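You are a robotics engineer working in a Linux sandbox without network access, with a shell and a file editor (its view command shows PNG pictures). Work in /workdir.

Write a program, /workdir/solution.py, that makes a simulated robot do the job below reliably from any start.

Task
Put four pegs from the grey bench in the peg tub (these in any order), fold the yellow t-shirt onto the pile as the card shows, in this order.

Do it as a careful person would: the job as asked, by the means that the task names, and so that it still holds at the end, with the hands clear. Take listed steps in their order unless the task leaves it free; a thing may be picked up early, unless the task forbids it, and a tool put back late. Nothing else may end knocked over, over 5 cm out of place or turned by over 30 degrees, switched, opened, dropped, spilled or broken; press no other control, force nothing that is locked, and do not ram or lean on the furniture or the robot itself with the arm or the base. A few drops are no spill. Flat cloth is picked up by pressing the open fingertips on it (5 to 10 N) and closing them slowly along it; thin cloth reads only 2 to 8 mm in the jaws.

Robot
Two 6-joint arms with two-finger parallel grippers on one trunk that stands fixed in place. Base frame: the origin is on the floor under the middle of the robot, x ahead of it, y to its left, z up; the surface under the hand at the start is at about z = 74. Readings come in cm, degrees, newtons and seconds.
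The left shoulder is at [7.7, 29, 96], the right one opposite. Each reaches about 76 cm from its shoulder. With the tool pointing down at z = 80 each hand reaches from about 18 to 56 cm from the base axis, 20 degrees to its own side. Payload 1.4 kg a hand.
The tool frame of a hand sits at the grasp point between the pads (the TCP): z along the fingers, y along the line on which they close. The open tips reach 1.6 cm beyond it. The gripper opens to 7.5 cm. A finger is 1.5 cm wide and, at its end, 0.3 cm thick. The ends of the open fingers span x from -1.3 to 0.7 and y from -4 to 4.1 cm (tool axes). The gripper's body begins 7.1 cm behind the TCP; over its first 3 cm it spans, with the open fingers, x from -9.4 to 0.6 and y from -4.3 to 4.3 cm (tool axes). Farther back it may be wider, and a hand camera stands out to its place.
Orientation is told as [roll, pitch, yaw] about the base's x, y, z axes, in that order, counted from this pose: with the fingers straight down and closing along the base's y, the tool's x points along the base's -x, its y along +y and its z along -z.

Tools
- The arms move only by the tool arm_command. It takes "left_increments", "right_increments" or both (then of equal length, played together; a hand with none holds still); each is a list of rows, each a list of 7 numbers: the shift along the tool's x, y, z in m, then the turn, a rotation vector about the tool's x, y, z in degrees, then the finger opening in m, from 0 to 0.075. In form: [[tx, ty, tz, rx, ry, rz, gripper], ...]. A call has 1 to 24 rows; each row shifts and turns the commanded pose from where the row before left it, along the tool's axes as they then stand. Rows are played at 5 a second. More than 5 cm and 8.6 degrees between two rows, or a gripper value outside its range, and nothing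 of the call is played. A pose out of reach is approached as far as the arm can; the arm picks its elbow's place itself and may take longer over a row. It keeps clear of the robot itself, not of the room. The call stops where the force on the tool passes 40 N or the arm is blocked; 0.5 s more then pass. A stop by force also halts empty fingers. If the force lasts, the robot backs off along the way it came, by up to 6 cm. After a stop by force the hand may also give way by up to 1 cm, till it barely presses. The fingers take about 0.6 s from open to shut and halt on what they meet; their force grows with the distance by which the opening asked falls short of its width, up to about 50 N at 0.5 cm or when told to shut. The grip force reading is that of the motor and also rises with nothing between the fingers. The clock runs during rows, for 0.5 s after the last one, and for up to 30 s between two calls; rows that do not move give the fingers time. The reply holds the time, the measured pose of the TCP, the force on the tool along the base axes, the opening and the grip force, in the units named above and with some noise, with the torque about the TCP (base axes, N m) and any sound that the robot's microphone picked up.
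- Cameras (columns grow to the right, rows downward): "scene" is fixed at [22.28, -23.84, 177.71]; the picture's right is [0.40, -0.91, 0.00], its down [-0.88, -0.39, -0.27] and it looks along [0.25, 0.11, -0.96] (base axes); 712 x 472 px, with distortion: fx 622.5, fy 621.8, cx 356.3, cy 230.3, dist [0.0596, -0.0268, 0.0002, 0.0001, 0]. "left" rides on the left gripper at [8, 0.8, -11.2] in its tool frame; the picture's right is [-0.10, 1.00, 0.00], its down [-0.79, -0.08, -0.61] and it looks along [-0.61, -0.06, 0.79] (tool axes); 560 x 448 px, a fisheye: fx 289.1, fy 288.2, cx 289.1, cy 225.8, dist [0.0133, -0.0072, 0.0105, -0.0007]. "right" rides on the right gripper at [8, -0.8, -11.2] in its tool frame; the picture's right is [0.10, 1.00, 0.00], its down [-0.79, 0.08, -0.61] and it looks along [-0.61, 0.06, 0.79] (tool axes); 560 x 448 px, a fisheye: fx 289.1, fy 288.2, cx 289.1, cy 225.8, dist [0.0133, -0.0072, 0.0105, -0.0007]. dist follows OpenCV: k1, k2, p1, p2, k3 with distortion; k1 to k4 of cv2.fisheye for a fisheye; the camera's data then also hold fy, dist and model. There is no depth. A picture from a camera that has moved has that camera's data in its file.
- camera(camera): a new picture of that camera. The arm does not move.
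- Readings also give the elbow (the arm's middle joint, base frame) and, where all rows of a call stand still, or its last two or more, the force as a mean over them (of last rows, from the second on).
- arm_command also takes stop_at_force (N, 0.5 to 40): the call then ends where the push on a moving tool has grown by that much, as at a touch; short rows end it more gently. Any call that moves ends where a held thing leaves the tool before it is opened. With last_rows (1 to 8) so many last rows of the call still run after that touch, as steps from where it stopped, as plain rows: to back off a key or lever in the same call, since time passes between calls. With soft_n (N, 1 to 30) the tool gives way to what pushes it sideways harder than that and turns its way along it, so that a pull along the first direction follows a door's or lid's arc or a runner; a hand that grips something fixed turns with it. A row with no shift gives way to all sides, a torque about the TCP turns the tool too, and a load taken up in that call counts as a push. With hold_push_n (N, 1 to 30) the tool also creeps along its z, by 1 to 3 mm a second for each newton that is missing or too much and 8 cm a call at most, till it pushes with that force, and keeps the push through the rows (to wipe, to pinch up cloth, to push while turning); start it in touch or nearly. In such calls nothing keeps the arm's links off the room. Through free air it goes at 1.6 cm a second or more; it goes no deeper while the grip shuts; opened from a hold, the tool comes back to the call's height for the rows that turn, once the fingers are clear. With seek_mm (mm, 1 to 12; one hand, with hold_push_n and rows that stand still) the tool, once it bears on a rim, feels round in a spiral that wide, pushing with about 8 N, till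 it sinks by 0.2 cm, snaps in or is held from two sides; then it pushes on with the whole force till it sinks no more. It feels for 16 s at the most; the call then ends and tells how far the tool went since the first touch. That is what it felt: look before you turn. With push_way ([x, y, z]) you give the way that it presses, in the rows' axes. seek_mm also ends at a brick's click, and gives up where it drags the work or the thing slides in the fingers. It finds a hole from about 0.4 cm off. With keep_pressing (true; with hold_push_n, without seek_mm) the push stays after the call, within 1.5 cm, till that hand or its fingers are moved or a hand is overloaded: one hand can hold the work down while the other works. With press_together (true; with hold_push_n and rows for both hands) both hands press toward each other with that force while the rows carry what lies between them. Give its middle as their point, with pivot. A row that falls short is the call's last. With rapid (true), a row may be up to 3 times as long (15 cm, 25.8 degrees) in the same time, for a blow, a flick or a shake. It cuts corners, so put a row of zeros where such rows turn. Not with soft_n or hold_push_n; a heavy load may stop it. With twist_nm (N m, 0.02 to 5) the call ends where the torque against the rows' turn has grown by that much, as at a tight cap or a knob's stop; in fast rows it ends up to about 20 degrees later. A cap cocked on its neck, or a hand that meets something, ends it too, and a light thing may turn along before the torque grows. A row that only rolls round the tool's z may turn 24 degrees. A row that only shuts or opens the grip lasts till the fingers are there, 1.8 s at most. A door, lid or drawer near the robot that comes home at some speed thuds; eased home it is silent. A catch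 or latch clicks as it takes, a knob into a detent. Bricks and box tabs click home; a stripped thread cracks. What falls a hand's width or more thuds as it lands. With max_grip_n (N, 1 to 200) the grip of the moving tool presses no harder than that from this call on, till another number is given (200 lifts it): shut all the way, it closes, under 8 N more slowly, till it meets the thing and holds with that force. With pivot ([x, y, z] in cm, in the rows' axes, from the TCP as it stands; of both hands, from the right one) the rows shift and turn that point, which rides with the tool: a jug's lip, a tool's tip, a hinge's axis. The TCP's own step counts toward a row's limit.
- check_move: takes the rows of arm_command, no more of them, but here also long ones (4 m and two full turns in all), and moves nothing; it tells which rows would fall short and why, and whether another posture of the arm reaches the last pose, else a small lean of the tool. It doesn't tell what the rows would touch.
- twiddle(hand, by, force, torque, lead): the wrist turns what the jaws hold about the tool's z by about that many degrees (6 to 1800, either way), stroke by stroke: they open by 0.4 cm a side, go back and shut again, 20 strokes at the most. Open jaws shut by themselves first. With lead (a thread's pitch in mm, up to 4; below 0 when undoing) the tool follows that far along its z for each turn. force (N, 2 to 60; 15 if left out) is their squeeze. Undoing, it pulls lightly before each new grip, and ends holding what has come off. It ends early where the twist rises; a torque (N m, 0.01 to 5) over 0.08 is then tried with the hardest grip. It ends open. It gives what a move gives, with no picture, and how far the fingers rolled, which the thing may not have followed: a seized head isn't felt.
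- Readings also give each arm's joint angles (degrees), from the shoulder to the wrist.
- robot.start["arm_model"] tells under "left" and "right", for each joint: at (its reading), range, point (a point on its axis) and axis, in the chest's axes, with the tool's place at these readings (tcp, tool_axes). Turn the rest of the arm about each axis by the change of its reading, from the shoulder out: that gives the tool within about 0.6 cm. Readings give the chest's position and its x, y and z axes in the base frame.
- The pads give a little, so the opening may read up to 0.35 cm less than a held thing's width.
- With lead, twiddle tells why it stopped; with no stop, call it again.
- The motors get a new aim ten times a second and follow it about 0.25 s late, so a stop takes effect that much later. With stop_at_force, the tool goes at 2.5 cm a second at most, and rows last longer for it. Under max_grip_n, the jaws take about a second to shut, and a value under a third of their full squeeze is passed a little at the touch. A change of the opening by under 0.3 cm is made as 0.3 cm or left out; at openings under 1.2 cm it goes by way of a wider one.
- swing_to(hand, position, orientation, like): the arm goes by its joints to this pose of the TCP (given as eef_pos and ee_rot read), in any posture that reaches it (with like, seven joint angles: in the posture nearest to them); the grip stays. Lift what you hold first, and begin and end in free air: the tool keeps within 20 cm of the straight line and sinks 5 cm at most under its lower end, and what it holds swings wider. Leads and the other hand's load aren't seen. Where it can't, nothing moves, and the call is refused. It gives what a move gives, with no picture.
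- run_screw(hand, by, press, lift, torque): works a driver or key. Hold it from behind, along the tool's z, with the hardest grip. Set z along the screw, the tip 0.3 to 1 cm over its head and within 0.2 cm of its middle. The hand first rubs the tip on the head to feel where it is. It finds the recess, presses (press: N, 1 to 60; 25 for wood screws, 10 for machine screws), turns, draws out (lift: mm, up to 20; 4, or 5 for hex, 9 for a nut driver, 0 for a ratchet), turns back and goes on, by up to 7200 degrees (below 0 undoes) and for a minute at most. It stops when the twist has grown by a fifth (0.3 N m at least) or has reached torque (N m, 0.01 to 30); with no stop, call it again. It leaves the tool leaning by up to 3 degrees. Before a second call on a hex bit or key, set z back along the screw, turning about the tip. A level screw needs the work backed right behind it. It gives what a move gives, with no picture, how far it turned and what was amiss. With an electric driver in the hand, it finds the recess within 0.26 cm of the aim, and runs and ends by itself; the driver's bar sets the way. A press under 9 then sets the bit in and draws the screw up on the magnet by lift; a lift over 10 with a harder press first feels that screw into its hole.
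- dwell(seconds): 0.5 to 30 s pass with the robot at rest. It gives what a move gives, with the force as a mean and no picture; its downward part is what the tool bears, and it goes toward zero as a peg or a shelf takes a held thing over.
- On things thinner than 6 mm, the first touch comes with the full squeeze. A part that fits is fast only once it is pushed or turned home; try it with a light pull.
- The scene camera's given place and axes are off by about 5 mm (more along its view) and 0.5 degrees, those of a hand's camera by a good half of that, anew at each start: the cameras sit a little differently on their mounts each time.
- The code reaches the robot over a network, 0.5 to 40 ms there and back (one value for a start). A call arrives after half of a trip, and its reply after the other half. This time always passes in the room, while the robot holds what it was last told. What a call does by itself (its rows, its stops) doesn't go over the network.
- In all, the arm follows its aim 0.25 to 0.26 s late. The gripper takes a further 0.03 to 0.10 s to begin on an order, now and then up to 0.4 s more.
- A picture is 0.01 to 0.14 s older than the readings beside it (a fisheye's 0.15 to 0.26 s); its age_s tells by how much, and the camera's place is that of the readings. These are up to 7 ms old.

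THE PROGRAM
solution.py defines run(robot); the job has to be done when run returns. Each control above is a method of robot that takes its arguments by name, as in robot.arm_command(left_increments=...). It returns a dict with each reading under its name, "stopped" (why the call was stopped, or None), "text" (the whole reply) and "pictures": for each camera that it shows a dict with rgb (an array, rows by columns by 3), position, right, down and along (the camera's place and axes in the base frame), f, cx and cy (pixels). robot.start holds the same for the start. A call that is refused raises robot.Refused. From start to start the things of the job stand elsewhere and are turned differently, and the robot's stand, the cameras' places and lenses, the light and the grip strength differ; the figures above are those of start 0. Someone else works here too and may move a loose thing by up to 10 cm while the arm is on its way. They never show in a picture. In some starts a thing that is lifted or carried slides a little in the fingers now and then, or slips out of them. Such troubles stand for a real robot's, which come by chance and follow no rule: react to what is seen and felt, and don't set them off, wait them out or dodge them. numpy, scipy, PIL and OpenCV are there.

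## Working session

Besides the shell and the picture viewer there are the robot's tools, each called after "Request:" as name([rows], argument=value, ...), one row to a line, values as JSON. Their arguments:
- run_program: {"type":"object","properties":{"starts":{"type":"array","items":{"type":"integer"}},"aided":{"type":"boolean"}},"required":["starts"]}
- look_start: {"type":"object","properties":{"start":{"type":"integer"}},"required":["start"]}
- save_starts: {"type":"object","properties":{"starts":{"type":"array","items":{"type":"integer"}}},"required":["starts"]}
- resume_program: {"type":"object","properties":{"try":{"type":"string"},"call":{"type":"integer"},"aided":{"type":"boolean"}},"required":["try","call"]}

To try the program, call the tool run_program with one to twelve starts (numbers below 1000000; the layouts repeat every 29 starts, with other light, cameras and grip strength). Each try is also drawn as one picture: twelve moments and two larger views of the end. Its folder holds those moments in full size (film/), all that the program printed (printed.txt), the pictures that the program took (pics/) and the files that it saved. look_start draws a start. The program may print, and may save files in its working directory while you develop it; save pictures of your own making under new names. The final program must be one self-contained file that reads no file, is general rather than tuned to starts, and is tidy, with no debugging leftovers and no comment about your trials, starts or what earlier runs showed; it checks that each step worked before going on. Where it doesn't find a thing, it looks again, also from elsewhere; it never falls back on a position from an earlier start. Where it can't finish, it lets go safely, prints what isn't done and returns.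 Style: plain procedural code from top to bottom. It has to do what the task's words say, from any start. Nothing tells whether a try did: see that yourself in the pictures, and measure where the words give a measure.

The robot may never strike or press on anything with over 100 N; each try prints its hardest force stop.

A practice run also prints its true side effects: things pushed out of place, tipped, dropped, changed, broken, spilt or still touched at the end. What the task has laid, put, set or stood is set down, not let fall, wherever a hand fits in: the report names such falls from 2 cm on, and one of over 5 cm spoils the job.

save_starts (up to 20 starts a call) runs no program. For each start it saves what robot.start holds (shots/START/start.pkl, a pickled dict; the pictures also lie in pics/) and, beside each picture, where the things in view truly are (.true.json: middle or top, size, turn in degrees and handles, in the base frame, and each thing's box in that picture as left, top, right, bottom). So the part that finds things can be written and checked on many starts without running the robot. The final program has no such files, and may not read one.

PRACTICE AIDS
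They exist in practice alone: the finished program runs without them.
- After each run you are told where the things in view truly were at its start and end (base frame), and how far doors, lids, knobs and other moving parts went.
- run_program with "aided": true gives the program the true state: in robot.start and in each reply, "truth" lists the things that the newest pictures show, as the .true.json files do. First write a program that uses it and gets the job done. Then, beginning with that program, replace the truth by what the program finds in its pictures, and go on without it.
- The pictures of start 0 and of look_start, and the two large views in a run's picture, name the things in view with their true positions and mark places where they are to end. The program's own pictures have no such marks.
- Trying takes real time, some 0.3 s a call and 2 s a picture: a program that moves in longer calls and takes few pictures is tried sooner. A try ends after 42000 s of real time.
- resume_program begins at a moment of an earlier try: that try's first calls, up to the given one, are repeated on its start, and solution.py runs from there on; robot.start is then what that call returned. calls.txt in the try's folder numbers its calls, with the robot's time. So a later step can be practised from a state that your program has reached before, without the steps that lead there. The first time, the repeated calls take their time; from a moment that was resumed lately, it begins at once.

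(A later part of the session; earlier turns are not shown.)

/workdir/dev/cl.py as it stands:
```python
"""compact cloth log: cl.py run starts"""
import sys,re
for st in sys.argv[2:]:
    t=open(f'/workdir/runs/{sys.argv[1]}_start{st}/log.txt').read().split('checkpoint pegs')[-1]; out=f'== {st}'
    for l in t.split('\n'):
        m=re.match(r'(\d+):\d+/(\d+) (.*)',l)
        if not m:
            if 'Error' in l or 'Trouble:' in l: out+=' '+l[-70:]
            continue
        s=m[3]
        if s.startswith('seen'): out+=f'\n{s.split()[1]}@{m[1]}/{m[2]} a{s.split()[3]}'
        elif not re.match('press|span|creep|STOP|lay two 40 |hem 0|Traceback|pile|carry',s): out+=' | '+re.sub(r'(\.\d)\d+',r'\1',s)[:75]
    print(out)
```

```bash
cd /workdir && python3 dev/cl.py 036 177 179 181 183 184 192 196 202 | cut -c1-330
```

```text
== 177
1@201/407 a288 | strip left [39.5,40.0] -95.0 68.0 -7.1 | shifts [0.2,-0.2,0.0] | shut 0.5
2@222/855 a477 | strip left [38.8,-16.5] 95.0 68.0 -6.9 | shifts [-0.2,0.0,0.0] | shut 0.4
3@243/1052 a581 | pair [[29.0,30.8],[39.2,-16.6]] | lay two 43.9 [25.2,-5.2] 0.0 33.0 -8.7 | shifts [0.0,0.2,0.0] [0.2,0.0,0.0] | shut 0.3 0.5 | taut 45.5 False | lay two 45.5 [25.2,-5.2] 0.0 33.0 -8.6
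4@280/1308 a701 | hem 1 | pair [[52.4,1.7],[24.1,-28.7]] | shifts [0.2,0.0,0.0] [0.0,0.0,0.0] | shut 0.4 0.8 | taut 39.4 False | lay two 39.4 [25.2,-5.2] 0.0 33.0 -8.7
5@318/1833 a717 | hem 2.4 | face up False 169.9 True | shifts [0.5,0.0,0.0] [0.5,0.0,0.0] | shut 0.4 0.0 | shut 0.4 0.4 | taut 30.4 True
6@361/2285 a1263 | flat [] 0 | checkpoint flat | flap right 1 2.5 15.2 7.2 12.4 0 9.5 | shifts [0.2,0.0,0.0] | shut 0.2
7@392/2379 a1095 | edges [[-14.8,-14.8,-15.0,-15.2,-17.2,-19.5,4.5],[7.5,8.0,8.8,10.0,20.5,18. | flap right 1 28.5 20.8 8.8 20.1 22.5 7.6 | shifts [0.0,-0.2,0.0] | shut 0.2
8@420/2459 a948 | edges [[-15.2,-15.2,-15.2,-15.2,-15.8,-19.5,-5.0],[7.0,7.2,8.0,8.2,8.2,9.2, | flap left -1 2.5 15.5 7.2 12.8 0 13.2 | shifts [0.0,0.0,0.0] | shut 0.3
9@449/2604 a767 | edges [[-6.8,-7.5,-8.0,-10.0,-18.2,-17.8,-5.2],[6.5,7.2,7.8,7.8,8.2,9.0,10. | first 9.0 | flap right -1 29.0 20.2 8.6 19.5 45 21.4 | shifts [0.0,0.0,0.0] | shut 0.2
10@474/2725 a641 | edges [[-6.8,-7.5,-8.0,-8.0,-9.2,-9.5,-5.2],[6.5,7.2,7.5,8.5,8.2,9.2,10.2]] | checkpoint sides | hem fold [[56.5,5.0],[56.8,-6.0]] 37.0 4.8 True True | shifts [0.2,-0.2,0.0] [-0.2,-1.5,0.0] | shut 0.3 0.0 | shut 0.3 0.0 | shut 0.3 0.0 | trouble the cloth could not be pinched
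11@513/2914 a688 | strip right [46.5,10.8] -75.0 68.0 -6.4 | shifts [0.0,0.0,0.0] | shut 0.4
12@538/3127 a498 | strip right [61.0,-34.0] 115.0 68.0 -6.3 | shifts [0.5,0.0,0.0] | shut 0.6
13@563/3342 a510 | pair [[41.8,1.0],[63.9,-33.7]] | shifts [-0.2,0.0,0.0] [0.0,-0.5,0.0] | shut 0.4 0.3 | taut 38.4 False | lay two 38.4 [25.2,-5.2] 0.0 33.0 -8.7
14@601/3663 a667 | hem 1 | pair [[48.7,-0.7],[24.5,-26.4]] | shifts [0.2,-0.2,0.0] [0.0,0.0,0.0] | shut 0.4 0.6 | taut 37.1 False | lay two 37.1 [25.2,-5.2] 0.0 33.0 -8.6
15@638/3973 a1077 | hem 1 | pair [[41.2,11.6],[58.2,-10.7]] | shifts [0.0,0.0,0.0] [0.2,0.0,0.0] | shut 0.4 0.3 | taut 32.3 True
16@680/4335 a1165 | flat [[32.0,16.3],[6.0,-14.0],[16.0,-14.0],[30.0,-14.0],[32.0,-14.0],[34.0, | known pair [2, 3] [[34.2,10.6],[31.4,-17.9]] | shifts [-0.8,-0.8,0.0] [0.0,0.0,0.0] | shut 0.2 0.2 | taut 36.8 False | lay two 36.8 [25.2,-5.2] 0.0 33.0 -8.6
17@718/4575 a1052 | hem 1 | pair [[42.5,18.9],[55.5,-4.5]] | shifts [0.0,0.0,0.0] [0.2,0.0,0.0] | shut 0.3 0.4 | taut 29.8 True
18@758/4858 a1199 | flat [[32.0,16.3],[32.0,-16.3]] 0 | known pair [2, 3] [[27.6,10.9],[28.8,-16.5]] | shifts [0.2,-0.2,0.0] [0.2,0.2,0.0] | shut 0.7 0.2 | taut 29.7 False | lay two 29.7 [27.0,-16.8] 10.0 33.0 -9.0
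19@788/5109 a1007 | hem 1.2 | face up True 11.9 False | known pair [2, 3] [[46.3,2.5],[53.5,-29.4]] | shifts [-0.2,-0.8,0.0] [0.5,0.0,0.0] | shut 0.5 0.6 | taut 35.0 False | lay two 35.0 [25.2,-5.2] 0.0 33.0 -8.6
20@825/5474 a926 | hem 1.5 | face up False 190.4 True | shifts [0.0,0.2,0.0] [0.5,-0.2,0.0] | shut 0.5 0.6 | taut 26.4 True
21@864/5736 a1189 | flat [[6.0,14.0],[8.0,14.0],[10.0,14.0],[12.0,14.0],[6.0,-14.0],[8.0,-14.0] | known pair [2, 3] [[23.9,15.7],[27.1,-21.3]] | shifts [0.0,-0.8,0.0] [0.0,0.0,0.0] | shut 0.3 0.3 | taut 42.3 False | lay two 42.3 [25.2,-5.2] 0.0 33.0 -8.7
22@901/5965 a1224 | hem 2.5 | face up False 177.3 True | shifts [0.8,0.0,0.0] [0.5,0.0,0.0] | shut 0.3 0.3 | taut 30.5 True
23@941/6173 a1298 | flat [] 0 | checkpoint flat | flap right 1 2.5 15.5 7.2 12.8 0 11.0 | shifts [0.2,0.0,0.0] | shut 0.2
24@972/6251 a1119 | edges [[-14.5,-14.5,-15.0,-15.2,-20.0,-20.5,1.8],[7.5,8.2,10.0,11.5,18.2,18 | flap right 1 29.5 20.6 8.8 19.8 22.5 7.6 | shifts [0.0,0.0,0.0] | shut 0.4
25@1000/6336 a962 | edges [[-16.0,-15.2,-15.2,-15.0,-15.2,-18.8,-16.0],[6.2,7.2,7.8,9.0,9.0,8.8 | flap left -1 2.5 15.8 7.2 13.5 0 13.1 | shifts [0.0,0.2,0.0] | shut 0.3
26@1029/6409 a775 | edges [[-7.2,-7.8,-8.2,-9.8,-16.8,-18.2,-11.5],[6.0,7.2,7.5,8.2,8.5,9.2,9.8 | first 9.2 | flap right -1 31.0 18.3 8.4 16.2 45 22.6 | shifts [0.0,0.0,0.0] | shut 0.6
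27@1055/6562 a659 | edges [[-7.2,-7.8,-8.0,-8.0,-8.5,-7.8,-8.0],[6.0,7.2,7.8,9.5,9.8,10.0,10.2] | checkpoint sides | hem fold [[56.6,5.8],[57.5,-5.2]] 37.0 4.6 True True | shifts [0.0,0.0,0.0] [-0.2,-1.0,0.0] | shut 0.4 0.2
28@1076/6747 a369 | packet [39.6,-1.1] 195.5 [[-9.0,-8.8,-8.5,-8.8,-9.5,-10.2,-6.2,4.5],[8.8,8. | checkpoint hem | neat [22.3,19.0] 0.4 87.2 | dock [44.8,-26.0] -5.0 26.3 | dragged right [46.4,-50.3] [-1.1,16.0] [0.9,-1.5,0.8] | slid ('gree', [46.0, -36.2, 77.1], -95.0, None, None) ('blue', [46.0, -39.9 | dragged right [46.0,-35
29@1120/7009 a384 | stack ('gree', [44.3, -26.3, 77.1], -95.0, None, None) ('blue', [44.3, -30. | neat [22.0,19.6] 0.0 88.8 | off [-0.0,0.2,-1.9,0.6,1.6] True | checkpoint pile | pushed right [35.6,68.1,57.0,69.6,106.6,-47.5] 261.7 [0.4,-14.0,-3.5,0.0,0.
30@1131/7057 a389 | stack ('gree', [42.9, -40.0, 77.1], -102.0, None, None) ('blue', [43.2, -41 | pushed right [22.9,48.7,96.4,47.6,108.0,-53.7] 257.1 [3.1,-10.8,-1.6,0.0,0.
31@1142/7103 a380 | stack ('gree', [41.9, -49.7, 77.1], -106.0, None, None) ('blue', [42.1, -50 | pushed right [-58.9,66.1,61.0,68.1,73.9,45.4] 73.5 [1.5,1.5,-0.0,0.0,0.0] [
32@1153/7132 a373 | stack ('gree', [42.8, -47.4, 77.1], -110.0, None, None) ('blue', [42.9, -48 | pushed right [10.2,51.1,91.4,48.7,109.1,-58.8] 246.2 [0.6,-3.6,-4.7,0.0,0.0
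33@1164/7163 a371 | stack ('gree', [42.3, -50.8, 77.1], -116.0, None, None) ('blue', [42.3, -50 | pushed right [-61.4,60.1,73.2,59.8,72.2,52.7] 67.7 [2.4,1.7,3.9,0.0,0.0] [0
34@1175/7191 a373 | stack ('gree', [43.6, -48.3, 77.1], -116.0, None, None) ('blue', [43.7, -48 | pushed right [7.8,56.9,79.6,55.7,108.4,-55.6] 242.2 [0.1,-2.4,-3.2,0.0,0.0]     if time.time() - T0 > LIMIT: raise TimeoutError TimeoutError
== 179
1@216/394 a314 | strip right [41.5,16.0] -70.0 68.0 -6.0 | shifts [-0.2,0.0,0.0] | shut 0.2
2@241/768 a448 | strip right [51.8,-40.5] 100.0 68.0 -6.9 | shifts [0.0,-0.5,0.0] | shut 0.5
3@266/1034 a593 | pair [[42.8,4.1],[55.4,-40.2]] | lay two 42.1 [34.0,-1.0] 0.0 36.0 -2.9 | shifts [0.0,0.5,0.0] [0.0,-0.5,0.0] | shut 0.3 0.4 | taut 47.4 False | lay two 47.4 [34.0,-1.0] 0.0 36.0 -4.5
4@303/1310 a922 | hem 1 | pair [[60.9,9.0],[32.0,-27.9]] | lay two 41.9 [34.0,-1.0] 0.0 36.0 -2.8 | shifts [0.2,0.2,0.0] [0.0,0.0,0.0] | shut 0.4 0.6 | taut 44.1 False | lay two 44.1 [34.0,-1.0] 0.0 36.0 -3.5
5@338/1694 a920 | hem 2.9 | face up False 181.4 True | shifts [0.5,0.5,0.0] [0.5,-0.5,0.0] | shut 0.3 0.2 | taut 29.5 True
6@379/1993 a1220 | flat [] 0 | checkpoint flat | flap right 1 2.5 15.2 7.2 12.4 0 18.6 | shifts [0.0,-0.5,0.0] | shut 0.3
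7@409/2100 a1033 | edges [[-14.5,-14.2,-14.5,-14.5,-17.5,-20.2,-0.0],[7.2,7.8,8.5,9.5,15.2,17. | flap right 1 31.0 17.4 8.8 13.4 45 3.3 | shifts [0.2,-0.5,0.0] | shut 0.4
8@437/2209 a935 | edges [[-15.5,-15.5,-15.2,-15.2,-16.0,-20.0,-11.8],[6.0,7.0,7.8,8.0,8.0,8.5 | flap left -1 2.5 15.2 7.2 12.4 0 24.8 | shifts [0.2,0.2,0.0] | shut 0.4
9@460/2348 a734 | edges [[-7.0,-7.2,-7.8,-9.8,-17.5,-17.5,-9.8],[5.5,6.5,7.5,7.8,8.0,8.2,8.5] | first 8.0 | flap left -1 29.5 19.0 9.3 15.6 45 12.5 | shifts [0.5,0.2,0.0] | shut 0.4
10@485/2454 a607 | edges [[-6.8,-7.0,-7.8,-7.8,-8.5,-9.0,-8.2],[5.8,6.8,7.8,7.8,7.8,8.0,8.8]] | checkpoint sides | hem fold [[67.1,2.4],[66.6,-8.6]] 37.0 2.0 True True | shifts [0.5,0.0,0.0] [0.0,-0.2,0.0] | shut 0.3 0.2
11@509/2589 a328 | packet [47.9,-3.1] 184.6 [[-7.8,-8.2,-8.2,-9.0,-9.8,-9.8,5.2,-0.0],[7.8,8.2 | checkpoint hem | neat [19.3,19.1] 0.4 89.0 | dock [44.2,-29.8] 5.0 31.2 | dragged right [47.8,-59.8] [-1.9,15.9] [1.6,-2.0,1.0] | slid ('gree', [48.7, -44.5, 77.1], -85.0, None, None) ('blue', [48.9, -45.1 | dragged right [47.6,-45.3
12@551/2927 a340 | stack ('gree', [44.2, -30.7, 77.1], -80.0, None, None) ('blue', [44.4, -30. | neat [20.7,20.0] 0.0 82.3 | off [-0.6,-0.4,7.0,-1.1,2.9] True | shifts [-0.8,-0.8,0.0] [-0.5,-0.2,0.0] | shut 0.5 0.4 | laid [0.1,-0.1,0.4] [0.3,-0.3,0.1] 0.5 0.4
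13@578/3229 a358 | stack ('gree', [44.2, -30.7, 77.1], -80.0, None, None) ('blue', [44.4, -30. | neat [21.0,19.9] 2.2 85.7 | off [1.1,1.2,-10.4,0.1,2.1] False | shifts [-0.2,-0.8,0.0] [-0.2,-0.5,0.0] | shut 0.4 0.4 | laid [0.2,-0.2,0.7] [0.2,-0.1,-0.0] 0.4 0.4
14@604/3542 a383 | stack ('gree', [44.2, -30.7, 77.1], -80.0, None, None) ('blue', [44.4, -31. | neat [21.5,21.2] 1.6 84.3 | off [0.1,0.5,1.4,0.1,3.6] False | checkpoint pile | pushed right [31.7,55.3,82.7,51.7,109.8,-63.0] 272.6 [-0.3,-14.0,-3.7,0.0,0
15@615/3607 a411 | stack ('gree', [44.4, -44.4, 77.1], -90.0, None, None) ('blue', [44.5, -44. | pushed right [13.1,43.2,107.3,35.3,111.3,-74.4] 265.3 [1.4,-13.9,-3.3,0.0,0
16@626/3670 a400 | stack ('gree', [44.5, -58.6, 77.1], -98.0, None, None) ('blue', [44.3, -59. | pushed right [-67.5,29.1,136.2,-13.4,51.9,-49.1] -4.7 [5.0,0.1,3.8,0.0,0.0]
17@640/3698 a375 | stack ('gree', [50.3, -59.3, 77.1], -99.0, None, None) ('blue', [50.1, -60. | rim left 0.4 [66.9,27.8] [67.1,1.4] [6.4,60.3,66.5,34.5,104.1,-83.8]
== 181
1@215/411 a309 | strip left [29.2,44.2] -90.0 68.0 -7.1 | shifts [-0.2,-0.2,0.0] | shut 0.4
2@229/884 a520 | strip left [27.2,-23.0] 85.0 68.0 -6.8 | shifts [0.0,-0.2,0.0] | shut 0.3
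3@249/1046 a688 | pair [[21.5,20.9],[28.0,-25.2]] | lay two 41.9 [23.8,21.8] 0.0 36.0 -5.0 | shifts [0.2,0.0,0.0] [-0.2,-0.2,0.0] | shut 0.3 0.5 | taut 41.7 False | lay two 41.7 [23.8,21.8] 0.0 36.0 -5.0
4@275/1319 a503 | hem 1 | pair [[44.3,22.2],[22.1,-0.9]] | shifts [0.0,0.2,0.0] [0.0,1.2,0.0] | shut 0.3 0.8 | taut 27.7 True
5@310/1860 a777 | flat [[32.0,0.0],[34.0,0.0],[32.0,2.0],[34.0,2.0],[30.0,4.0],[32.0,4.0]] 5 | hem 1.7 | face up False 165.7 False | pair [[32.5,37.7],[52.8,2.4]] | shifts [0.2,0.2,0.0] [0.0,0.0,0.0] | shut 0.3 0.4 | taut 45.5 False | lay two 45.5 [23.8,21.8] 0.0 36.0 -5.0
6@340/2140 a994 | hem 2.7 | face up False 178.8 True | shifts [0.5,0.2,0.0] [0.0,-0.5,0.0] | shut 0.3 0.3 | taut 27.6 True
7@373/2420 a1158 | flat [[20.0,14.0],[22.0,14.0],[32.0,16.3],[22.0,-14.0],[24.0,-14.0]] 0 | known pair [2, 3] [[36.1,42.4],[28.3,15.7]] | shifts [0.0,0.2,0.0] [-0.5,0.2,0.0] | shut 0.5 0.4 | taut 38.6 False | lay two 38.6 [23.8,21.8] 0.0 36.0 -5.0
8@400/2723 a1070 | hem 2.5 | face up False 182.4 True | shifts [0.5,0.2,0.0] [0.0,0.0,0.0] | shut 0.4 0.3 | taut 27.9 True
9@434/3033 a1276 | flat [[2.0,13.0],[32.0,16.3]] 0 | known pair [2, 3] [[36.1,44.9],[29.2,13.8]] | shifts [0.0,0.2,0.0] [-0.2,0.2,0.0] | shut 0.4 0.3 | taut 39.9 False | lay two 39.9 [23.8,21.8] 0.0 36.0 -5.0 | anchor left False [-0.0,-0.1,-0.1] | anchor right False [0.0,0.1,0.1]
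10@462/3442 a989 | hem 2.5 | face up False 174.7 True | shifts [0.5,0.2,0.0] [0.0,-0.2,0.0] | shut 0.4 0.2 | taut 28.1 True
11@495/3721 a1351 | flat [] 0 | checkpoint flat | flap left 1 2.5 14.3 7.2 12.4 0 12.3 | shifts [0.0,0.0,0.0] | shut 0.4
12@518/3821 a1120 | edges [[-13.5,-14.0,-14.2,-14.8,-18.8,-20.8,-13.2],[6.0,6.5,7.5,10.5,17.5,1 | flap left 1 29.5 20.2 8.8 18.9 45 4.4 | shifts [-0.2,0.2,0.0] | shut 0.4
13@540/3911 a996 | edges [[-15.2,-15.2,-15.2,-15.0,-17.8,-20.8,-16.5],[4.5,5.2,6.8,8.0,8.5,8.2 | flap left -1 2.5 15.2 7.2 12.4 0 13.3 | shifts [0.5,0.5,0.0] | shut 0.2
14@563/3987 a835 | edges [[-8.2,-8.2,-10.5,-13.8,-19.5,-20.2,-11.8],[4.0,5.5,6.8,7.8,8.0,7.8,8 | first 8.0 | flap left -1 29.5 21.0 9.3 19.6 45 8.4 | shifts [0.0,-0.2,0.0] | shut 0.3
15@585/4089 a670 | edges [[-8.2,-8.5,-9.2,-9.0,-9.0,-9.5,-9.8],[4.0,5.2,6.5,8.2,8.0,8.0,8.0]] | checkpoint sides | hem fold [[62.4,22.2],[58.6,11.9]] 37.0 0.6 True True | shifts [0.5,0.0,0.0] [0.5,0.0,0.0] | shut 0.2 0.2
16@603/4223 a361 | packet [42.8,24.0] 162.0 [[-8.5,-8.5,-8.5,-9.0,-9.5,-9.8,-9.8,-0.0],[8.5,8. | checkpoint hem | neat [22.0,18.1] 0.2 90.7 | dock [46.0,-23.8] -10.0 39.6 | dragged right [33.8,-40.7] [9.3,13.0] [-0.7,-0.2,0.1] | slid ('gree', [42.6, -28.3, 77.1], -103.0, None, None) ('blue', [42.2, -29. | dragged right [42.2,-28
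17@649/4499 a375 | stack ('gree', [46.1, -23.6, 77.1], -103.0, None, None) ('blue', [45.6, -24 | neat [22.0,19.5] 0.4 87.6 | off [0.3,-0.6,-3.0,0.5,1.4] True | checkpoint pile <run_path>.Trouble: the pile is not back in its place
== 183
1@202/433 a308 | strip right [43.8,5.5] -105.0 68.0 -6.7 | shifts [-0.2,0.0,0.0] | shut 0.4
2@222/845 a427 | strip right [39.2,-42.8] 90.0 68.0 -7.1 | shifts [0.0,0.0,0.0] | shut 0.6
3@239/1063 a409 | pair [[42.7,-6.2],[36.5,-45.7]] | shifts [0.8,0.2,0.0] [-0.2,-0.2,0.0] | shut 0.4 0.4 | taut 41.8 False | lay two 41.8 [27.0,1.8] -5.0 39.0 -11.6
4@269/1321 a653 | hem 1.5 | face up False 157.8 True | shifts [0.2,0.0,0.0] [0.0,-0.5,0.0] | shut 0.5 0.4 | taut 25.7 True
5@307/1755 a1053 | flat [[30.0,0.0],[32.0,0.0],[34.0,0.0],[32.0,2.0],[34.0,2.0],[32.0,4.0]] 24 | known pair [2, 3] [[41.6,18.8],[34.2,-10.5]] | shifts [-0.2,0.2,0.0] [0.5,0.5,0.0] | shut 0.3 0.5 | taut 32.3 False | lay two 32.3 [27.0,1.8] -5.0 39.0 -11.6
6@343/2096 a925 | hem 1 | pair [[24.7,15.2],[58.5,-14.0]] | lay two 40.7 [27.0,1.8] -5.0 39.0 -11.6 | shifts [0.0,0.0,0.0] [0.5,0.0,0.0] | shut 0.4 0.5 | taut 46.2 False | lay two 46.2 [27.0,1.8] -5.0 39.0 -11.6
7@383/2438 a847 | hem 1 | pair [[53.4,12.4],[40.2,-15.6]] | shifts [0.5,0.0,0.0] [0.0,0.0,0.0] | shut 0.5 0.3 | taut 29.8 True
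8@421/2764 a1199 | flat [[34.0,14.0],[32.0,16.3],[2.0,-6.0],[2.0,-13.0],[39.0,-6.0]] 258 | known pair [2, 3] [[37.8,21.1],[39.4,-9.1]] | shifts [-0.2,0.2,0.0] [-0.2,0.5,0.0] | shut 0.6 0.3 | taut 32.4 False | lay two 32.4 [27.0,1.8] -5.0 39.0 -11.6
9@458/3074 a815 | hem 1 | pair [[55.9,8.2],[42.7,-20.9]] | shifts [0.0,0.0,0.0] [0.0,-0.2,0.0] | shut 0.3 0.3 | taut 27.6 True
10@497/3428 a1169 | flat [[32.0,14.0],[34.0,14.0],[32.0,16.3],[38.5,0.0],[2.0,-6.0],[2.0,-13.0] | known pair [2, 3] [[40.1,23.0],[40.0,-8.3]] | shifts [0.0,0.0,0.0] [-0.2,-0.2,0.0] | shut 0.4 0.3 | taut 33.1 False | lay two 33.1 [27.0,1.8] -5.0 39.0 -11.6
11@533/3769 a868 | hem 1 | pair [[56.2,9.4],[52.1,-12.7]] | shifts [0.8,0.0,0.0] [0.0,-0.2,0.0] | shut 0.4 0.3 | taut 20.7 False | lay two 20.7 [32.2,15.8] -25.0 33.0 -5.8
12@562/4103 a798 | hem 1 | strip left [58.0,25.5] -120.0 68.0 -5.8 | shifts [0.0,0.2,0.0] | shut 0.3
13@591/4278 a520 | pair [[57.8,27.9],[36.3,-12.7]] | lay two 41.7 [27.0,1.8] -5.0 39.0 -11.6 | shifts [0.2,0.2,0.0] [0.0,0.0,0.0] | shut 0.3 0.1 | shut 0.3 0.2 | taut 47.3 False | lay two 47.3 [27.0,1.8] -5.0 39.0 -11.6
14@631/4519 a993 | hem 3.2 | face up False 169.7 True | shifts [1.0,0.0,0.0] [0.0,-0.2,0.0] | shut 0.4 0.2 | taut 29.2 True
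15@669/4751 a1314 | flat [] 0 | checkpoint flat | flap right 1 2.5 16.0 7.2 13.8 0 22.1 | shifts [0.0,-0.5,0.0] | shut 0.3
16@695/4827 a1121 | edges [[-15.0,-15.0,-15.0,-14.5,-15.8,-17.2,-12.5],[6.8,7.5,8.2,10.8,17.5,1 | flap left 1 30.5 16.4 8.8 13.2 45 3.1 | shifts [0.5,-0.5,0.0] | shut 0.6
17@718/4951 a1008 | edges [[-14.8,-15.2,-15.5,-15.5,-16.8,-18.8,-15.0],[7.0,7.8,8.0,8.5,8.2,8.0 | flap left -1 2.5 15.0 7.2 12.4 0 17.0 | shifts [0.2,0.2,0.0] | shut 0.2
18@741/5029 a831 | edges [[-7.0,-8.0,-10.0,-13.8,-17.8,-17.5,-11.2],[6.8,7.5,8.0,8.5,8.2,7.8,7 | first 8.0 | flap left -1 28.5 18.3 9.3 14.3 45 1.5 | shifts [0.0,0.2,0.0] | shut 0.6
19@763/5178 a669 | edges [[-7.2,-8.0,-7.5,-8.0,-8.2,-9.0,-9.8],[6.8,7.5,8.0,8.5,8.2,7.8,7.2]] | checkpoint sides | hem fold [[65.4,9.1],[64.0,-2.4]] 37.0 0.0 True True | shifts [0.8,-0.2,0.0] [0.2,-1.2,0.0] | shut 0.3 0.2
20@788/5312 a360 | packet [45.8,3.9] 175.0 [[-8.5,-8.5,-8.5,-8.5,-8.5,-8.8,-8.8,2.8],[8.8,8.8, | checkpoint hem | neat [21.9,17.8] 0.3 92.5 | dock [46.0,-24.2] -5.0 36.7 | dragged right [41.8,-59.7] [1.9,15.9] [0.2,-1.8,1.0] | slid ('gree', [46.3, -43.9, 77.1], -93.0, None, None) ('blue', [46.1, -45.1 | dragged right [44.1,-45.4
21@848/5595 a355 | stack ('gree', [46.7, -22.7, 77.1], -94.0, None, None) ('blue', [46.3, -27. | neat [21.0,20.0] 0.1 84.6 | off [-0.1,-0.2,6.3,0.3,2.4] True | shifts [0.8,-0.8,0.0] [-0.2,-0.2,0.0] | shut 0.5 0.5 | laid [0.3,-0.3,0.1] [0.0,-0.0,0.0] 0.5 0.5
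22@873/5863 a363 | stack ('gree', [46.7, -22.7, 77.1], -94.0, None, None) ('blue', [46.3, -27. | neat [20.9,20.2] -0.0 85.8 | off [0.2,1.0,-2.2,0.2,2.6] True | checkpoint pile | pushed left [-36.3,66.6,59.4,26.7,128.6,50.4] 263.8 [-1.2,-6.9,0.1,0.0,0.0]
23@886/5915 a355 | stack ('gree', [45.9, -29.6, 77.1], -94.0, None, None) ('blue', [46.0, -30. | pushed right [27.6,66.8,59.5,67.2,107.5,-51.2] 264.5 [-2.3,-13.8,3.6,0.0,0.
24@897/5960 a390 | stack ('gree', [44.4, -44.5, 77.1], -95.0, None, None) ('blue', [44.6, -44. | pushed right [11.2,44.5,104.6,37.7,111.0,-71.4] 275.5 [-0.7,-13.0,11.6,0.0,
25@908/5996 a385 | stack ('gree', [45.0, -58.4, 77.1], -82.0, None, None) ('blue', [45.5, -57. | rim left 0.5 [72.8,25.3] [34.6,-13.4] [-4.7,69.0,50.8,21.1,109.5,37.1]
== 184
1@210/412 a299 | strip right [37.2,14.2] -95.0 68.0 -7.2 | shifts [-0.2,0.2,0.0] | shut 0.2
2@223/790 a450 | strip right [30.0,-52.0] 90.0 68.0 -7.1 | shifts [0.0,-0.2,0.0] | shut 0.3
3@236/961 a524 | pair [[29.8,-9.8],[33.0,-53.1]] | shifts [0.0,0.0,0.0] [0.0,-0.8,0.0] | shut 0.5 0.6 | taut 41.7 False | lay two 41.7 [23.5,13.2] 0.0 33.0 -7.3
4@270/1274 a830 | hem 1 | pair [[46.7,27.9],[21.5,-11.8]] | lay two 42.2 [23.5,13.2] 0.0 33.0 -7.3 | shifts [0.0,0.0,0.0] [-0.2,0.0,0.0] | shut 0.4 0.3 | taut 46.7 False | lay two 46.7 [22.8,1.0] 0.0 33.0 -6.7
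5@304/1639 a971 | hem 2.0 | face up False 184.3 True | shifts [0.5,0.0,0.0] [0.5,-0.2,0.0] | shut 0.5 0.6 | taut 30.5 True
6@343/1980 a1175 | flat [[38.5,0.0],[32.0,-16.3],[38.5,-0.0]] 0 | known pair [2, 3] [[27.8,18.9],[22.0,-14.2]] | shifts [-0.2,-0.2,0.0] [-0.2,-0.2,0.0] | shut 0.7 0.4 | taut 38.2 False | lay two 38.2 [23.5,13.2] 0.0 33.0 -7.3
7@374/2390 a922 | hem 3.2 | face up False 183.7 True | shifts [0.2,0.0,0.0] [0.5,-0.5,0.0] | shut 0.4 0.3 | taut 31.9 True
8@411/2639 a1279 | flat [] 0 | checkpoint flat | flap right 1 2.5 16.2 7.2 14.3 0 11.7 | shifts [0.5,-0.2,0.0] | shut 0.2
9@442/2748 a1077 | edges [[-15.0,-15.0,-15.0,-14.8,-17.8,-17.8,-9.0],[6.2,7.0,8.8,11.2,17.2,16 | flap left 1 31.0 18.4 8.8 15.4 22.5 13.7 | shifts [0.0,0.0,0.0] | shut 0.4
10@470/2873 a985 | edges [[-15.0,-15.0,-15.2,-15.2,-18.2,-18.2,-12.8],[6.2,7.0,7.8,8.8,9.0,9.2 | flap left -1 2.5 15.5 7.2 12.8 0 8.1 | shifts [0.0,0.5,0.0] | shut 0.2
11@500/2986 a814 | edges [[-8.5,-8.8,-9.2,-11.2,-16.5,-18.0,-9.5],[4.8,6.0,7.5,8.2,9.0,9.5,10. | first 9.5 | flap left -1 31.5 17.7 8.1 15.3 22.5 10.8 | shifts [0.0,0.0,0.0] | shut 0.3
12@520/3078 a670 | edges [[-8.5,-8.5,-8.5,-8.2,-8.2,-8.2,-8.5],[5.0,6.2,7.5,8.5,9.0,9.5,10.2]] | checkpoint sides | hem fold [[55.8,10.2],[56.0,-0.8]] 37.0 5.7 True True | shifts [0.2,0.5,0.0] [0.5,-0.2,0.0] | shut 0.0 0.3 | shut 0.2 0.3
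13@545/3312 a374 | packet [41.8,4.4] 183.0 [[-8.2,-8.2,-8.8,-9.2,-9.5,-9.8,-9.5,4.8],[9.5,9.2, | checkpoint hem | neat [22.2,18.3] 0.4 92.0 | dock [42.8,-32.0] 5.0 38.6 | dragged right [52.1,-55.9] [-5.8,14.9] [1.8,-1.4,0.8] | slid ('gree', [48.1, -42.7, 77.1], -85.0, None, None) ('blue', [48.3, -43.3 | dragged right [48.2,-42.3
14@590/3726 a348 | stack ('gree', [43.1, -32.0, 77.1], -84.0, None, None) ('blue', [44.4, -35. | neat [21.4,18.4] 0.3 88.8 | off [0.6,-0.4,6.2,0.8,0.7] True | shifts [0.2,0.8,0.0] [0.0,-0.8,0.0] | shut 0.5 0.5 | laid [0.0,0.1,-0.0] [0.1,-0.1,0.1] 0.5 0.5 <run_path>.Trouble: there is no clear way for the hands
== 192
1@218/404 a302 | strip left [45.8,40.5] -90.0 60.0 -6.4 | shifts [1.2,0.5,0.0] | shut 0.0 | shut 0.3
2@241/781 a614 | pair [[45.5,41.1],[56.4,-1.7]] | shifts [-0.8,0.5,0.0] [-0.5,-0.2,0.0] | shut 0.6 0.2 | taut 44.7 False | lay two 44.7 [35.8,-5.0] 0.0 33.0 -1.4
3@278/1119 a617 | hem 1 | pair [[36.0,19.1],[55.9,-3.5]] | shifts [-0.5,0.2,0.0] [-0.5,-0.5,0.0] | shut 0.5 0.0 | shut 0.5 0.5 | taut 31.0 False | lay two 31.0 [35.8,-6.5] 5.0 33.0 1.0
4@320/1593 a1075 | hem 2.2 | face up False 166.3 True | shifts [0.0,0.0,0.0] [-0.2,-0.2,0.0] | shut 0.2 0.3 | taut 25.9 True
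5@359/1937 a1085 | flat [[8.0,14.0],[10.0,14.0],[18.0,14.0],[20.0,14.0],[22.0,14.0],[24.0,14.0 | known pair [2, 3] [[32.5,19.8],[37.0,-11.6]] | shifts [-0.2,0.2,0.0] [-1.0,0.0,0.0] | shut 0.4 0.4 | taut 37.2 False | lay two 37.2 [35.8,-5.0] 0.0 33.0 0.1
6@396/2304 a1008 | hem 1.7 | face up False 177.6 True | shifts [0.5,0.2,0.0] [-0.2,-0.2,0.0] | shut 0.2 0.0 | shut 0.2 0.4 | taut 30.0 True
7@439/2575 a1178 | flat [] 0 | checkpoint flat | flap right 1 2.5 15.0 7.2 12.4 0 26.2 | shifts [-0.5,0.0,0.0] | shut 0.3
8@466/2672 a981 | edges [[-13.8,-14.8,-14.8,-14.8,-14.8,-18.0,-0.0],[6.5,7.0,8.2,9.8,14.8,18. | flap left 1 32.0 17.8 8.8 14.1 45 9.0 | shifts [0.0,-0.2,0.0] | shut 0.3
9@489/2770 a878 | edges [[-13.5,-15.5,-15.2,-15.2,-15.2,-18.2,3.5],[5.5,6.2,7.0,7.2,8.0,8.8,8 | flap left -1 2.5 14.8 7.2 12.4 0 18.6 | shifts [0.0,0.2,0.0] | shut 0.4
10@511/2856 a682 | edges [[-6.2,-6.8,-8.0,-9.5,-14.2,-18.2,3.5],[5.5,6.2,7.0,7.0,7.8,9.0,7.2]] | first 8.6 | flap left -1 31.0 18.3 9.0 14.9 45 3.3 | shifts [-0.2,0.0,0.0] | shut 0.2
11@530/2940 a586 | edges [[-6.2,-6.8,-8.2,-8.8,-8.8,-8.8,3.5],[5.5,6.2,7.0,6.8,7.8,8.8,6.5]] | checkpoint sides | hem fold [[65.3,10.8],[66.4,-0.2]] 37.0 3.5 True True | shifts [-0.2,0.2,0.0] [-0.5,-0.8,0.0] | shut 0.2 0.2
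12@556/3180 a331 | packet [48.1,5.7] 185.6 [[-8.5,-8.5,-8.8,-8.8,-8.5,-8.8,4.8,-0.0],[7.8,8.5, | checkpoint hem | neat [20.5,19.6] 0.2 82.5
13@567/3195 a333 | strip left [45.8,40.5] -90.0 60.0 -6.4 | shifts [-0.5,0.0,0.0] | shut 0.5
14@586/3446 a515 | strip left [43.0,-14.2] 85.0 60.0 -5.9 | shifts [0.0,-0.2,0.0] | shut 0.4
15@610/3693 a566 | pair [[49.0,32.7],[45.5,-15.6]] | lay two 44.3 [35.8,-5.0] 0.0 33.0 -1.3 | shifts [0.0,0.2,0.0] [0.0,-0.2,0.0] | shut 0.3 0.3 | taut 49.4 False | lay two 49.4 [35.8,-5.0] 0.0 33.0 -1.6
16@646/3946 a929 | hem 1 | pair [[61.4,8.2],[36.2,-29.2]] | lay two 40.2 [35.8,-5.0] 0.0 33.0 -0.5 | shifts [0.0,0.2,0.0] [-0.5,-0.2,0.0] | shut 0.3 0.6 | taut 48.2 False | lay two 48.2 [35.8,-5.0] 0.0 33.0 -1.6
17@685/4267 a818 | hem 2.0 | face up False 173.1 True | shifts [0.2,0.0,0.0] [-0.2,-0.5,0.0] | shut 0.4 0.2 | taut 29.7 True
18@719/4552 a1166 | flat [] 0 | checkpoint flat | flap right 1 2.5 14.4 7.2 12.4 0 31.8 | shifts [-1.2,-1.0,0.0] | shut 0.3
19@745/4644 a985 | edges [[-14.0,-14.2,-14.2,-14.5,-15.5,-17.5,-0.8],[6.5,7.5,8.2,10.0,12.0,16 | flap left 1 33.5 16.5 8.8 13.2 45 5.2 | shifts [0.0,0.0,0.0] | shut 0.3
20@768/4727 a893 | edges [[-15.5,-15.2,-15.5,-15.2,-16.0,-18.2,-4.2],[5.2,6.2,7.2,7.8,8.0,7.8, | flap left -1 2.5 15.5 7.2 12.8 0 18.6 | shifts [0.0,0.0,0.0] | shut 0.3
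21@790/4809 a698 | edges [[-8.0,-8.2,-8.2,-10.8,-14.8,-17.5,-4.2],[3.2,5.0,6.2,7.5,7.8,7.5,7.0 | first 7.8 | flap left -1 31.0 17.8 9.3 13.3 45 3.4 | shifts [-0.2,0.0,0.0] | shut 0.2
22@810/4868 a589 | edges [[-8.0,-8.2,-8.2,-8.5,-8.8,-8.5,-4.2],[3.5,5.0,6.5,7.5,7.8,7.8,7.2]] | checkpoint sides | hem fold [[64.5,15.1],[66.7,4.2]] 37.0 2.0 True True | shifts [-0.5,0.5,0.0] [-1.0,-0.8,0.0] | shut 0.2 0.2
23@836/5022 a285 | packet [46.0,7.0] 190.6 [[-8.2,-8.8,-8.8,-8.2,-8.8,-0.8,-0.0,-0.0],[7.8,8.5 | checkpoint hem | neat [18.9,17.9] 0.3 84.5 | dock [47.0,-28.8] 10.0 26.7 | dragged right [51.8,-54.8] [-2.9,15.7] [1.4,-1.3,0.8] | slid ('gree', [50.8, -40.5, 77.1], -78.0, None, None) ('blue', [51.0, -40.8 | dragged right [50.5,-40.
24@880/5271 a406 | stack ('gree', [46.9, -28.5, 77.1], -81.0, None, None) ('blue', [47.1, -28. | neat [23.2,20.2] 1.1 86.7 | off [1.3,-0.0,2.6,2.3,2.4] True | shifts [1.2,-1.0,0.0] [0.0,0.0,0.0] | shut 0.5 0.5 | laid [0.2,-0.5,0.6] [0.2,0.2,-0.0] 0.5 0.5
25@907/5498 a422 | stack ('gree', [46.9, -28.5, 77.1], -81.0, None, None) ('blue', [47.1, -28. | neat [23.0,22.1] 0.6 83.3 | off [-0.1,-0.4,1.8,1.8,4.3] False | checkpoint pile | pushed right [33.4,59.6,74.0,55.8,110.0,-64.4] 281.2 [0.4,-14.0,1.7,0.0,0.0
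26@918/5537 a431 | stack ('gree', [48.2, -42.2, 77.1], -80.0, None, None) ('blue', [48.5, -42. | pushed right [16.3,53.0,87.3,45.6,111.2,-74.1] 277.1 [-0.0,-13.1,5.6,0.0,0.
27@929/5575 a429 | stack ('gree', [48.7, -54.7, 77.1], -84.0, None, None) ('blue', [49.1, -54. | pushed right [-52.0,26.3,144.2,-23.9,56.5,-39.8] -6.5 [3.5,-0.6,-4.6,0.0,0.
28@943/5606 a410 | stack ('gree', [53.0, -55.8, 77.1], -91.0, None, None) ('blue', [53.0, -56. | rim left 0.4 [64.7,41.8] [59.8,18.4] [8.3,62.4,57.1,50.7,91.4,98.2]
== 196
1@210/405 a307 | strip right [34.5,15.2] -90.0 68.0 -7.2 | shifts [-0.2,0.2,0.0] | shut 0.3
2@223/796 a447 | strip right [45.0,-41.0] 95.0 68.0 -7.2 | shifts [0.0,-0.2,0.0] | shut 0.6
3@236/1042 a495 | pair [[44.7,4.2],[46.6,-43.0]] | lay two 43.2 [27.2,-5.0] 0.0 39.0 -11.7 | shifts [0.0,0.2,0.0] [0.0,-0.2,0.0] | shut 0.6 0.4 | taut 48.4 False | lay two 48.4 [27.2,-5.0] 0.0 39.0 -11.7
4@274/1428 a799 | hem 1 | pair [[52.9,3.0],[26.5,-28.1]] | shifts [0.2,0.2,0.0] [0.0,-0.2,0.0] | shut 0.4 0.5 | taut 43.4 False | lay two 43.4 [25.8,-8.5] 0.0 39.0 -11.7
5@312/1890 a916 | hem 3.0 | face up False 172.9 True | shifts [0.2,-0.2,0.0] [0.2,-0.5,0.0] | shut 0.4 0.2 | taut 31.2 True
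6@353/2154 a1310 | flat [] 0 | checkpoint flat | flap right 1 2.5 16.0 7.2 13.8 0 20.1 | shifts [0.2,-0.5,0.0] | shut 0.2
7@381/2262 a1093 | edges [[-13.8,-13.8,-14.2,-14.5,-18.2,-17.5,-11.0],[6.8,8.0,9.2,11.0,15.0,1 | flap right 1 31.5 16.8 8.8 13.2 45 6.6 | shifts [0.0,0.0,0.0] | shut 0.6
8@404/2406 a979 | edges [[-15.8,-15.5,-15.8,-15.2,-18.8,-17.5,-14.2],[4.8,5.5,6.2,7.2,8.0,9.0 | flap left -1 2.5 15.0 7.2 12.4 0 23.2 | shifts [0.0,-0.5,0.0] | shut 0.3
9@429/2487 a753 | edges [[-6.8,-6.8,-7.5,-11.0,-15.8,-16.2,-10.8],[4.8,5.5,6.0,6.5,7.5,8.8,8. | first 8.5 | flap right -1 30.0 16.7 9.1 12.6 45 8.4 | shifts [-0.2,-0.2,0.0] | shut 0.3
10@458/2605 a614 | edges [[-6.8,-6.8,-7.5,-7.8,-8.0,-8.5,-9.5],[4.8,5.5,6.0,6.5,6.5,8.8,8.0]] | checkpoint sides | hem fold [[65.8,6.0],[65.4,-5.0]] 37.0 0.0 True True | shifts [0.0,0.2,0.0] [0.5,-0.2,0.0] | shut 0.2 0.2
11@482/2749 a348 | packet [45.6,-1.7] 178.1 [[-8.5,-8.5,-8.8,-8.5,-9.0,-9.0,-7.2,-0.0],[6.5,7. | checkpoint hem | neat [21.2,18.4] 0.4 89.4 | dock [45.5,-31.8] 15.0 35.6 | dragged right [41.8,-66.4] [1.7,15.9] [-0.9,-1.8,1.0] | slid ('gree', [42.6, -52.1, 77.1], -76.0, None, None) ('blue', [42.8, -52.3 | dragged right [43.1,-52.
12@525/3054 a298 | stack ('gree', [43.7, -37.9, 77.1], -76.0, None, None) ('blue', [43.9, -38. | neat [20.0,17.5] 0.6 85.0 | off [-1.5,-0.8,-3.7,-0.9,0.1] True | checkpoint pile | pushed right [24.5,46.9,99.6,37.1,111.7,-80.3] 286.4 [-2.8,-13.7,0.9,0.0,0.
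13@536/3104 a272 | stack ('gree', [45.8, -49.7, 77.1], -75.0, None, None) ('blue', [46.1, -49. s are from after the stop); the commanded pose is now the measured one
== 202
1@205/399 a299 | strip left [40.2,36.5] -80.0 52.0 -4.3 | shifts [0.0,0.2,0.0] | shut 0.6
2@224/813 a417 | strip left [43.5,-15.0] 90.0 60.0 -5.2 | shifts [0.0,-0.2,0.0] | shut 0.4
3@245/998 a469 | pair [[47.2,30.1],[44.2,-17.3]] | lay two 43.3 [35.2,6.8] 0.0 33.0 -0.0 | shifts [0.2,0.2,0.0] [-0.2,-0.2,0.0] | shut 0.3 0.4 | taut 45.5 False | lay two 45.5 [34.8,11.0] -5.0 33.0 0.5 | anchor left False [-0.0,-0.1,0.0] | anchor right False [-0.0,0.0,0.1]
4@278/1255 a974 | hem 2.2 | face up False 172.4 True | shifts [0.0,0.0,0.0] [0.5,0.0,0.0] | shut 0.4 0.4 | taut 28.8 True
5@317/1651 a1246 | flat [] 0 | checkpoint flat | flap right 1 2.5 16.2 7.2 14.3 0 26.3 | shifts [0.0,-0.2,0.0] | shut 0.2
6@341/1747 a1024 | edges [[-14.5,-14.5,-14.5,-14.8,-18.0,-18.5,-0.0],[6.5,7.2,8.0,9.5,15.2,17. | flap left 1 31.0 18.2 8.8 14.9 45 6.0 | shifts [0.0,0.0,0.0] | shut 0.3
7@363/1855 a917 | edges [[-15.5,-15.5,-15.2,-15.2,-15.8,-18.2,-15.2],[5.2,6.0,7.0,7.5,7.8,8.5 | flap left -1 2.5 15.8 7.2 13.3 0 19.8 | shifts [0.5,-0.2,0.0] | shut 0.2
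8@385/1985 a721 | edges [[-8.5,-8.8,-9.0,-9.5,-15.2,-17.2,-11.0],[4.0,5.5,6.5,7.2,8.0,8.8,8.2 | first 8.2 | flap left -1 31.0 17.4 9.3 12.4 45 0.1 | shifts [0.2,0.0,0.0] | shut 0.7
9@408/2171 a626 | edges [[-8.5,-8.8,-9.0,-9.5,-9.0,-9.0,-9.8],[4.0,5.5,6.5,7.2,8.0,8.8,8.5]] | checkpoint sides | hem fold [[66.6,11.1],[66.4,0.1]] 37.0 2.5 True True | shifts [0.2,-0.5,0.0] [0.8,-0.8,0.0] | shut 0.3 0.2
10@432/2315 a355 | packet [48.3,5.9] 181.3 [[-8.8,-9.0,-9.0,-9.0,-8.8,-9.5,3.2,-0.0],[8.5,9.0, | checkpoint hem | neat [20.2,19.0] 0.6 92.3 | checkpoint docked | shifts [-0.2,0.2,0.0] [0.0,-0.2,0.0] | shut 0.7 0.5 | laid [0.6,-0.2,0.8] [0.3,-0.2,0.5] 0.6 0.5
11@455/2763 a376 | stack ('gree', [48.8, -29.2, 77.1], -94.0, None, None) ('blue', [48.6, -30. | neat [21.8,19.6] 0.4 88.3 | off [1.1,-0.1,4.0,1.3,1.9] True | checkpoint pile
```

```bash
cd /workdir && cat dev/fin.py dev/tops.py dev/pk.py dev/pw.py; grep -v "press" runs/036_start174/log.txt | cut -c1-220 | tail -50
```

```text
"""fin.py run starts: packet and stack top views, enlarged"""
from off import *
run=sys.argv[1]; ims=[]; H=64; Z=3
for st in sys.argv[2:]:
    L=open(f'runs/{run}_start{st}/log.txt').read().split('\n'); n=0; want=[]
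    for l in L:
        m=re.match(r'\S+ seen (\d+)',l)
        if m: n=int(m[1])
        if re.match(r'\S+ checkpoint (sides|hem|pile)',l): want.append(n)
    want=want[-3:]+[n]
    row=[]
    for n in want:
        im,m,t,call=pickle.loads(zlib.decompress(open(f'runs/{run}_start{st}/top{n:02d}.pkl','rb').read())); r,c=np.argwhere(m).mean(0).astype(int)
        h=96 if m.sum()*CELL**2>520 else H
        im=np.pad(im,((h,h),(h,h),(0,0)))[r:r+2*h,c:c+2*h]; z=Z*H/h; im=cv2.resize(im,(2*H*Z,2*H*Z),interpolation=cv2.INTER_CUBIC)
        if t.get('own_corners'):
            for ch,p in zip('HHSSN',t['own_corners']+[t['neck']]):
                q=((px(p)-(c-h,r-h))*z).astype(int); cv2.circle(im,tuple(q.tolist()),2,(255,0,0),-1); cv2.putText(im,ch,tuple((q+3).tolist()),0,.4,(255,0,0),1)
        cv2.putText(im,f"{st}/{n} z{t.get('top_z')}",(2,18),0,.6,(255,255,255),2); row.append(im)
    ims+=row+[np.zeros((2*H*Z,2*H*Z,3),np.uint8)]*(4-len(row))
save(ims,4)
"""tops.py run starts... : contact sheet of kept top views"""
from off import *
run=sys.argv[1]; rows=[]; N=int(os.environ.get('N',10)); S=float(os.environ.get('S',.5)); F=int(os.environ.get('F',0))
for st in sys.argv[2:]:
    ims=[]
    for f in sorted(glob.glob(f'runs/{run}_start{st}/top*.pkl'))[F:F+N]:
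        im,m,t,call=pickle.loads(zlib.decompress(open(f,'rb').read())); im=im.copy()
        im[abs(depth(m))<.2]=(0,255,255)
        if t.get('own_corners'):
            for c,p in zip('ABbaN',t['own_corners']+[t['neck']]): cv2.putText(im,c,tuple((px(p)+(-7,7)).tolist()),0,.75,(255,0,0),2)
        im=im[80:350,150:450].copy(); cv2.putText(im,f'{st}/{f[-6:-4]}:{call}',(2,22),0,.8,(255,255,255),2); ims.append(cv2.resize(im,None,fx=S,fy=S,interpolation=cv2.INTER_AREA))
    rows+=ims+[np.zeros((int(round(270*S)),int(300*S),3),np.uint8)]*(N-len(ims))
save(rows,N)
"""pk.py run st:n,n,n ... : chosen top views, larger"""
from off import *
run=sys.argv[1]; ims=[]; S=float(os.environ.get('S',1)); N=int(os.environ.get('N',6))
for a in sys.argv[2:]:
    st,ns=a.split(':')
    for n in map(int,ns.split(',')):
        im,m,t,call=pickle.loads(zlib.decompress(open(f'runs/{run}_start{st}/top{n:02d}.pkl','rb').read())); im=im.copy()
        c=px(GRID[m].mean(0)); c=np.clip(c,125,(570,370))
        if t.get('own_corners'):
            for k,p in zip('ABbaN',t['own_corners']+[t['neck']]): cv2.putText(im,k,tuple((px(p)+(-4,4)).tolist()),0,.45,(255,0,0),1)
        im=im[c[1]-115:c[1]+115,c[0]-115:c[0]+115].copy(); cv2.putText(im,f'{st}/{n}',(2,14),0,.5,(255,255,255),1); ims.append(cv2.resize(im,None,fx=S,fy=S,interpolation=cv2.INTER_AREA if S<1 else cv2.INTER_CUBIC))
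save(ims,N)
"""pinch widths along the unfolding, with true corner distances"""
from off import *
run=sys.argv[1]
for st in sys.argv[2:]:
    d=f'runs/{run}_start{st}'; out=f'== {st} '; t=None; shut=''
    for l in open(d+'/log.txt').read().split('checkpoint pegs')[-1].split('\n'):
        m=re.match(r'(\d+):\d+/(\d+) (.*)',l)
        if not m: continue
        s=m[3]
        if s.startswith('seen'):
            n=int(s.split()[1]); im,mask,t,call=pickle.loads(zlib.decompress(open(f'{d}/top{n:02d}.pkl','rb').read())); out+=f'\n  {n}:a{s.split()[3]} '
        elif s.startswith('pair'):
            P=np.array(eval(s.split()[1])); C=np.array(t['own_corners']+[t['neck']])[:,:2]
            out+='pair '+','.join(f"{'ABbaN'[norm(C-p).argmin()]}{norm(C-p).min():.0f}" for p in P)+' '
        elif s.startswith('shut'): out+='('+s[5:]+')'
        elif s.startswith('taut'): out+=' '+s[:9]
        elif s.startswith('strip'): out+=' strip'+s.split()[1][0]+s.split()[3]
        elif s.startswith('face') or s.startswith('known') or s.startswith('checkp'): out+=s[:16]+' '
    print(out.replace('\n  ',' | '))
97:122/192 calibrated 27 0.2 [1.4,-0.4,1.1,-2.9,0.4,-2.3,-0.2,-0.4,-0.1,0.6,0.2,-0.4,-3.4,0.4,0.7,-1.0,-0.2,-0.0] [59.2,-68.0,77.5]
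97:122/199 pile [63.6,-69.7] 163.0 21.5 17.8
97:122/199 pile [63.4,-69.7] 162.6 21.2 17.7
97:122/200 pile [63.7,-69.8] 162.5 21.6 17.9
97:122/200 pile [63.5,-69.6] 162.1 21.3 17.8
97:122/201 pile [63.5,-70.0] 162.6 21.3 17.9
97:122/202 pile [63.2,-70.1] 163.6 20.9 18.0
97:122/203 pile [62.3,-69.6] 165.2 19.8 17.6
101:144/220 checkpoint known
101:144/240 pegs 0 [33.8,11.2] [35.8,5.2] [44.1,14.7] [40.4,-2.9]
104:151/247 peg left [34.2,11.2] -161.1 25.0 [[33.0, 10.7, 74.8]]
112:161/254 took 0.0 [0.0,-0.1,-0.1]
112:161/254 trouble a peg was missed
120:170/262 peg left [36.0,4.9] -178.9 22.1 [[34.8, 4.5, 74.8]]
123:174/266 took 1.5 [-0.1,0.0,0.0]
127:178/273 tub [61.4,7.8] 1.5 [[59.6, 7.1, 76.3]]
129:182/277 drop [-0.1,0.2,0.4]
134:187/282 peg left [44.7,14.7] -151.0 9.6 [[43.5, 14.0, 74.8]]
137:192/286 took 1.5 [0.1,-0.0,0.2]
141:196/292 tub [61.4,8.2] 1.5 [[59.6, 7.1, 76.3]]
143:199/296 drop [0.1,-0.0,0.4]
148:204/302 peg left [41.2,-3.2] 136.5 9.6 [[39.5, -3.7, 74.8]]
151:208/306 took 1.5 [-0.1,-0.0,0.2]
155:212/312 tub [61.3,8.0] 1.5 [[59.6, 7.1, 76.3]]
157:215/316 drop [0.1,-0.2,0.3]
182:252/356 pegs 3
208:291/399 pegs 3
231:328/444 pegs 3
257:367/487 pegs 3
281:404/527 pegs 3
307:444/564 Traceback (most recent call last):
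  File "solution.py", line 2037, in run
    stow_pegs(views)
    ~~~~~~~~~^^^^^^^
  File "solution.py", line 983, in stow_pegs
    raise Trouble("not all four pegs are in the tub")
<run_path>.Trouble: not all four pegs are in the tub
```

```bash
cd /workdir && python3 dev/fin.py 036 177 179 181 183 && cp tmp/s.png tmp/s1.png && python3 dev/fin.py 036 184 192 196 202
```

```text
(no output)
```

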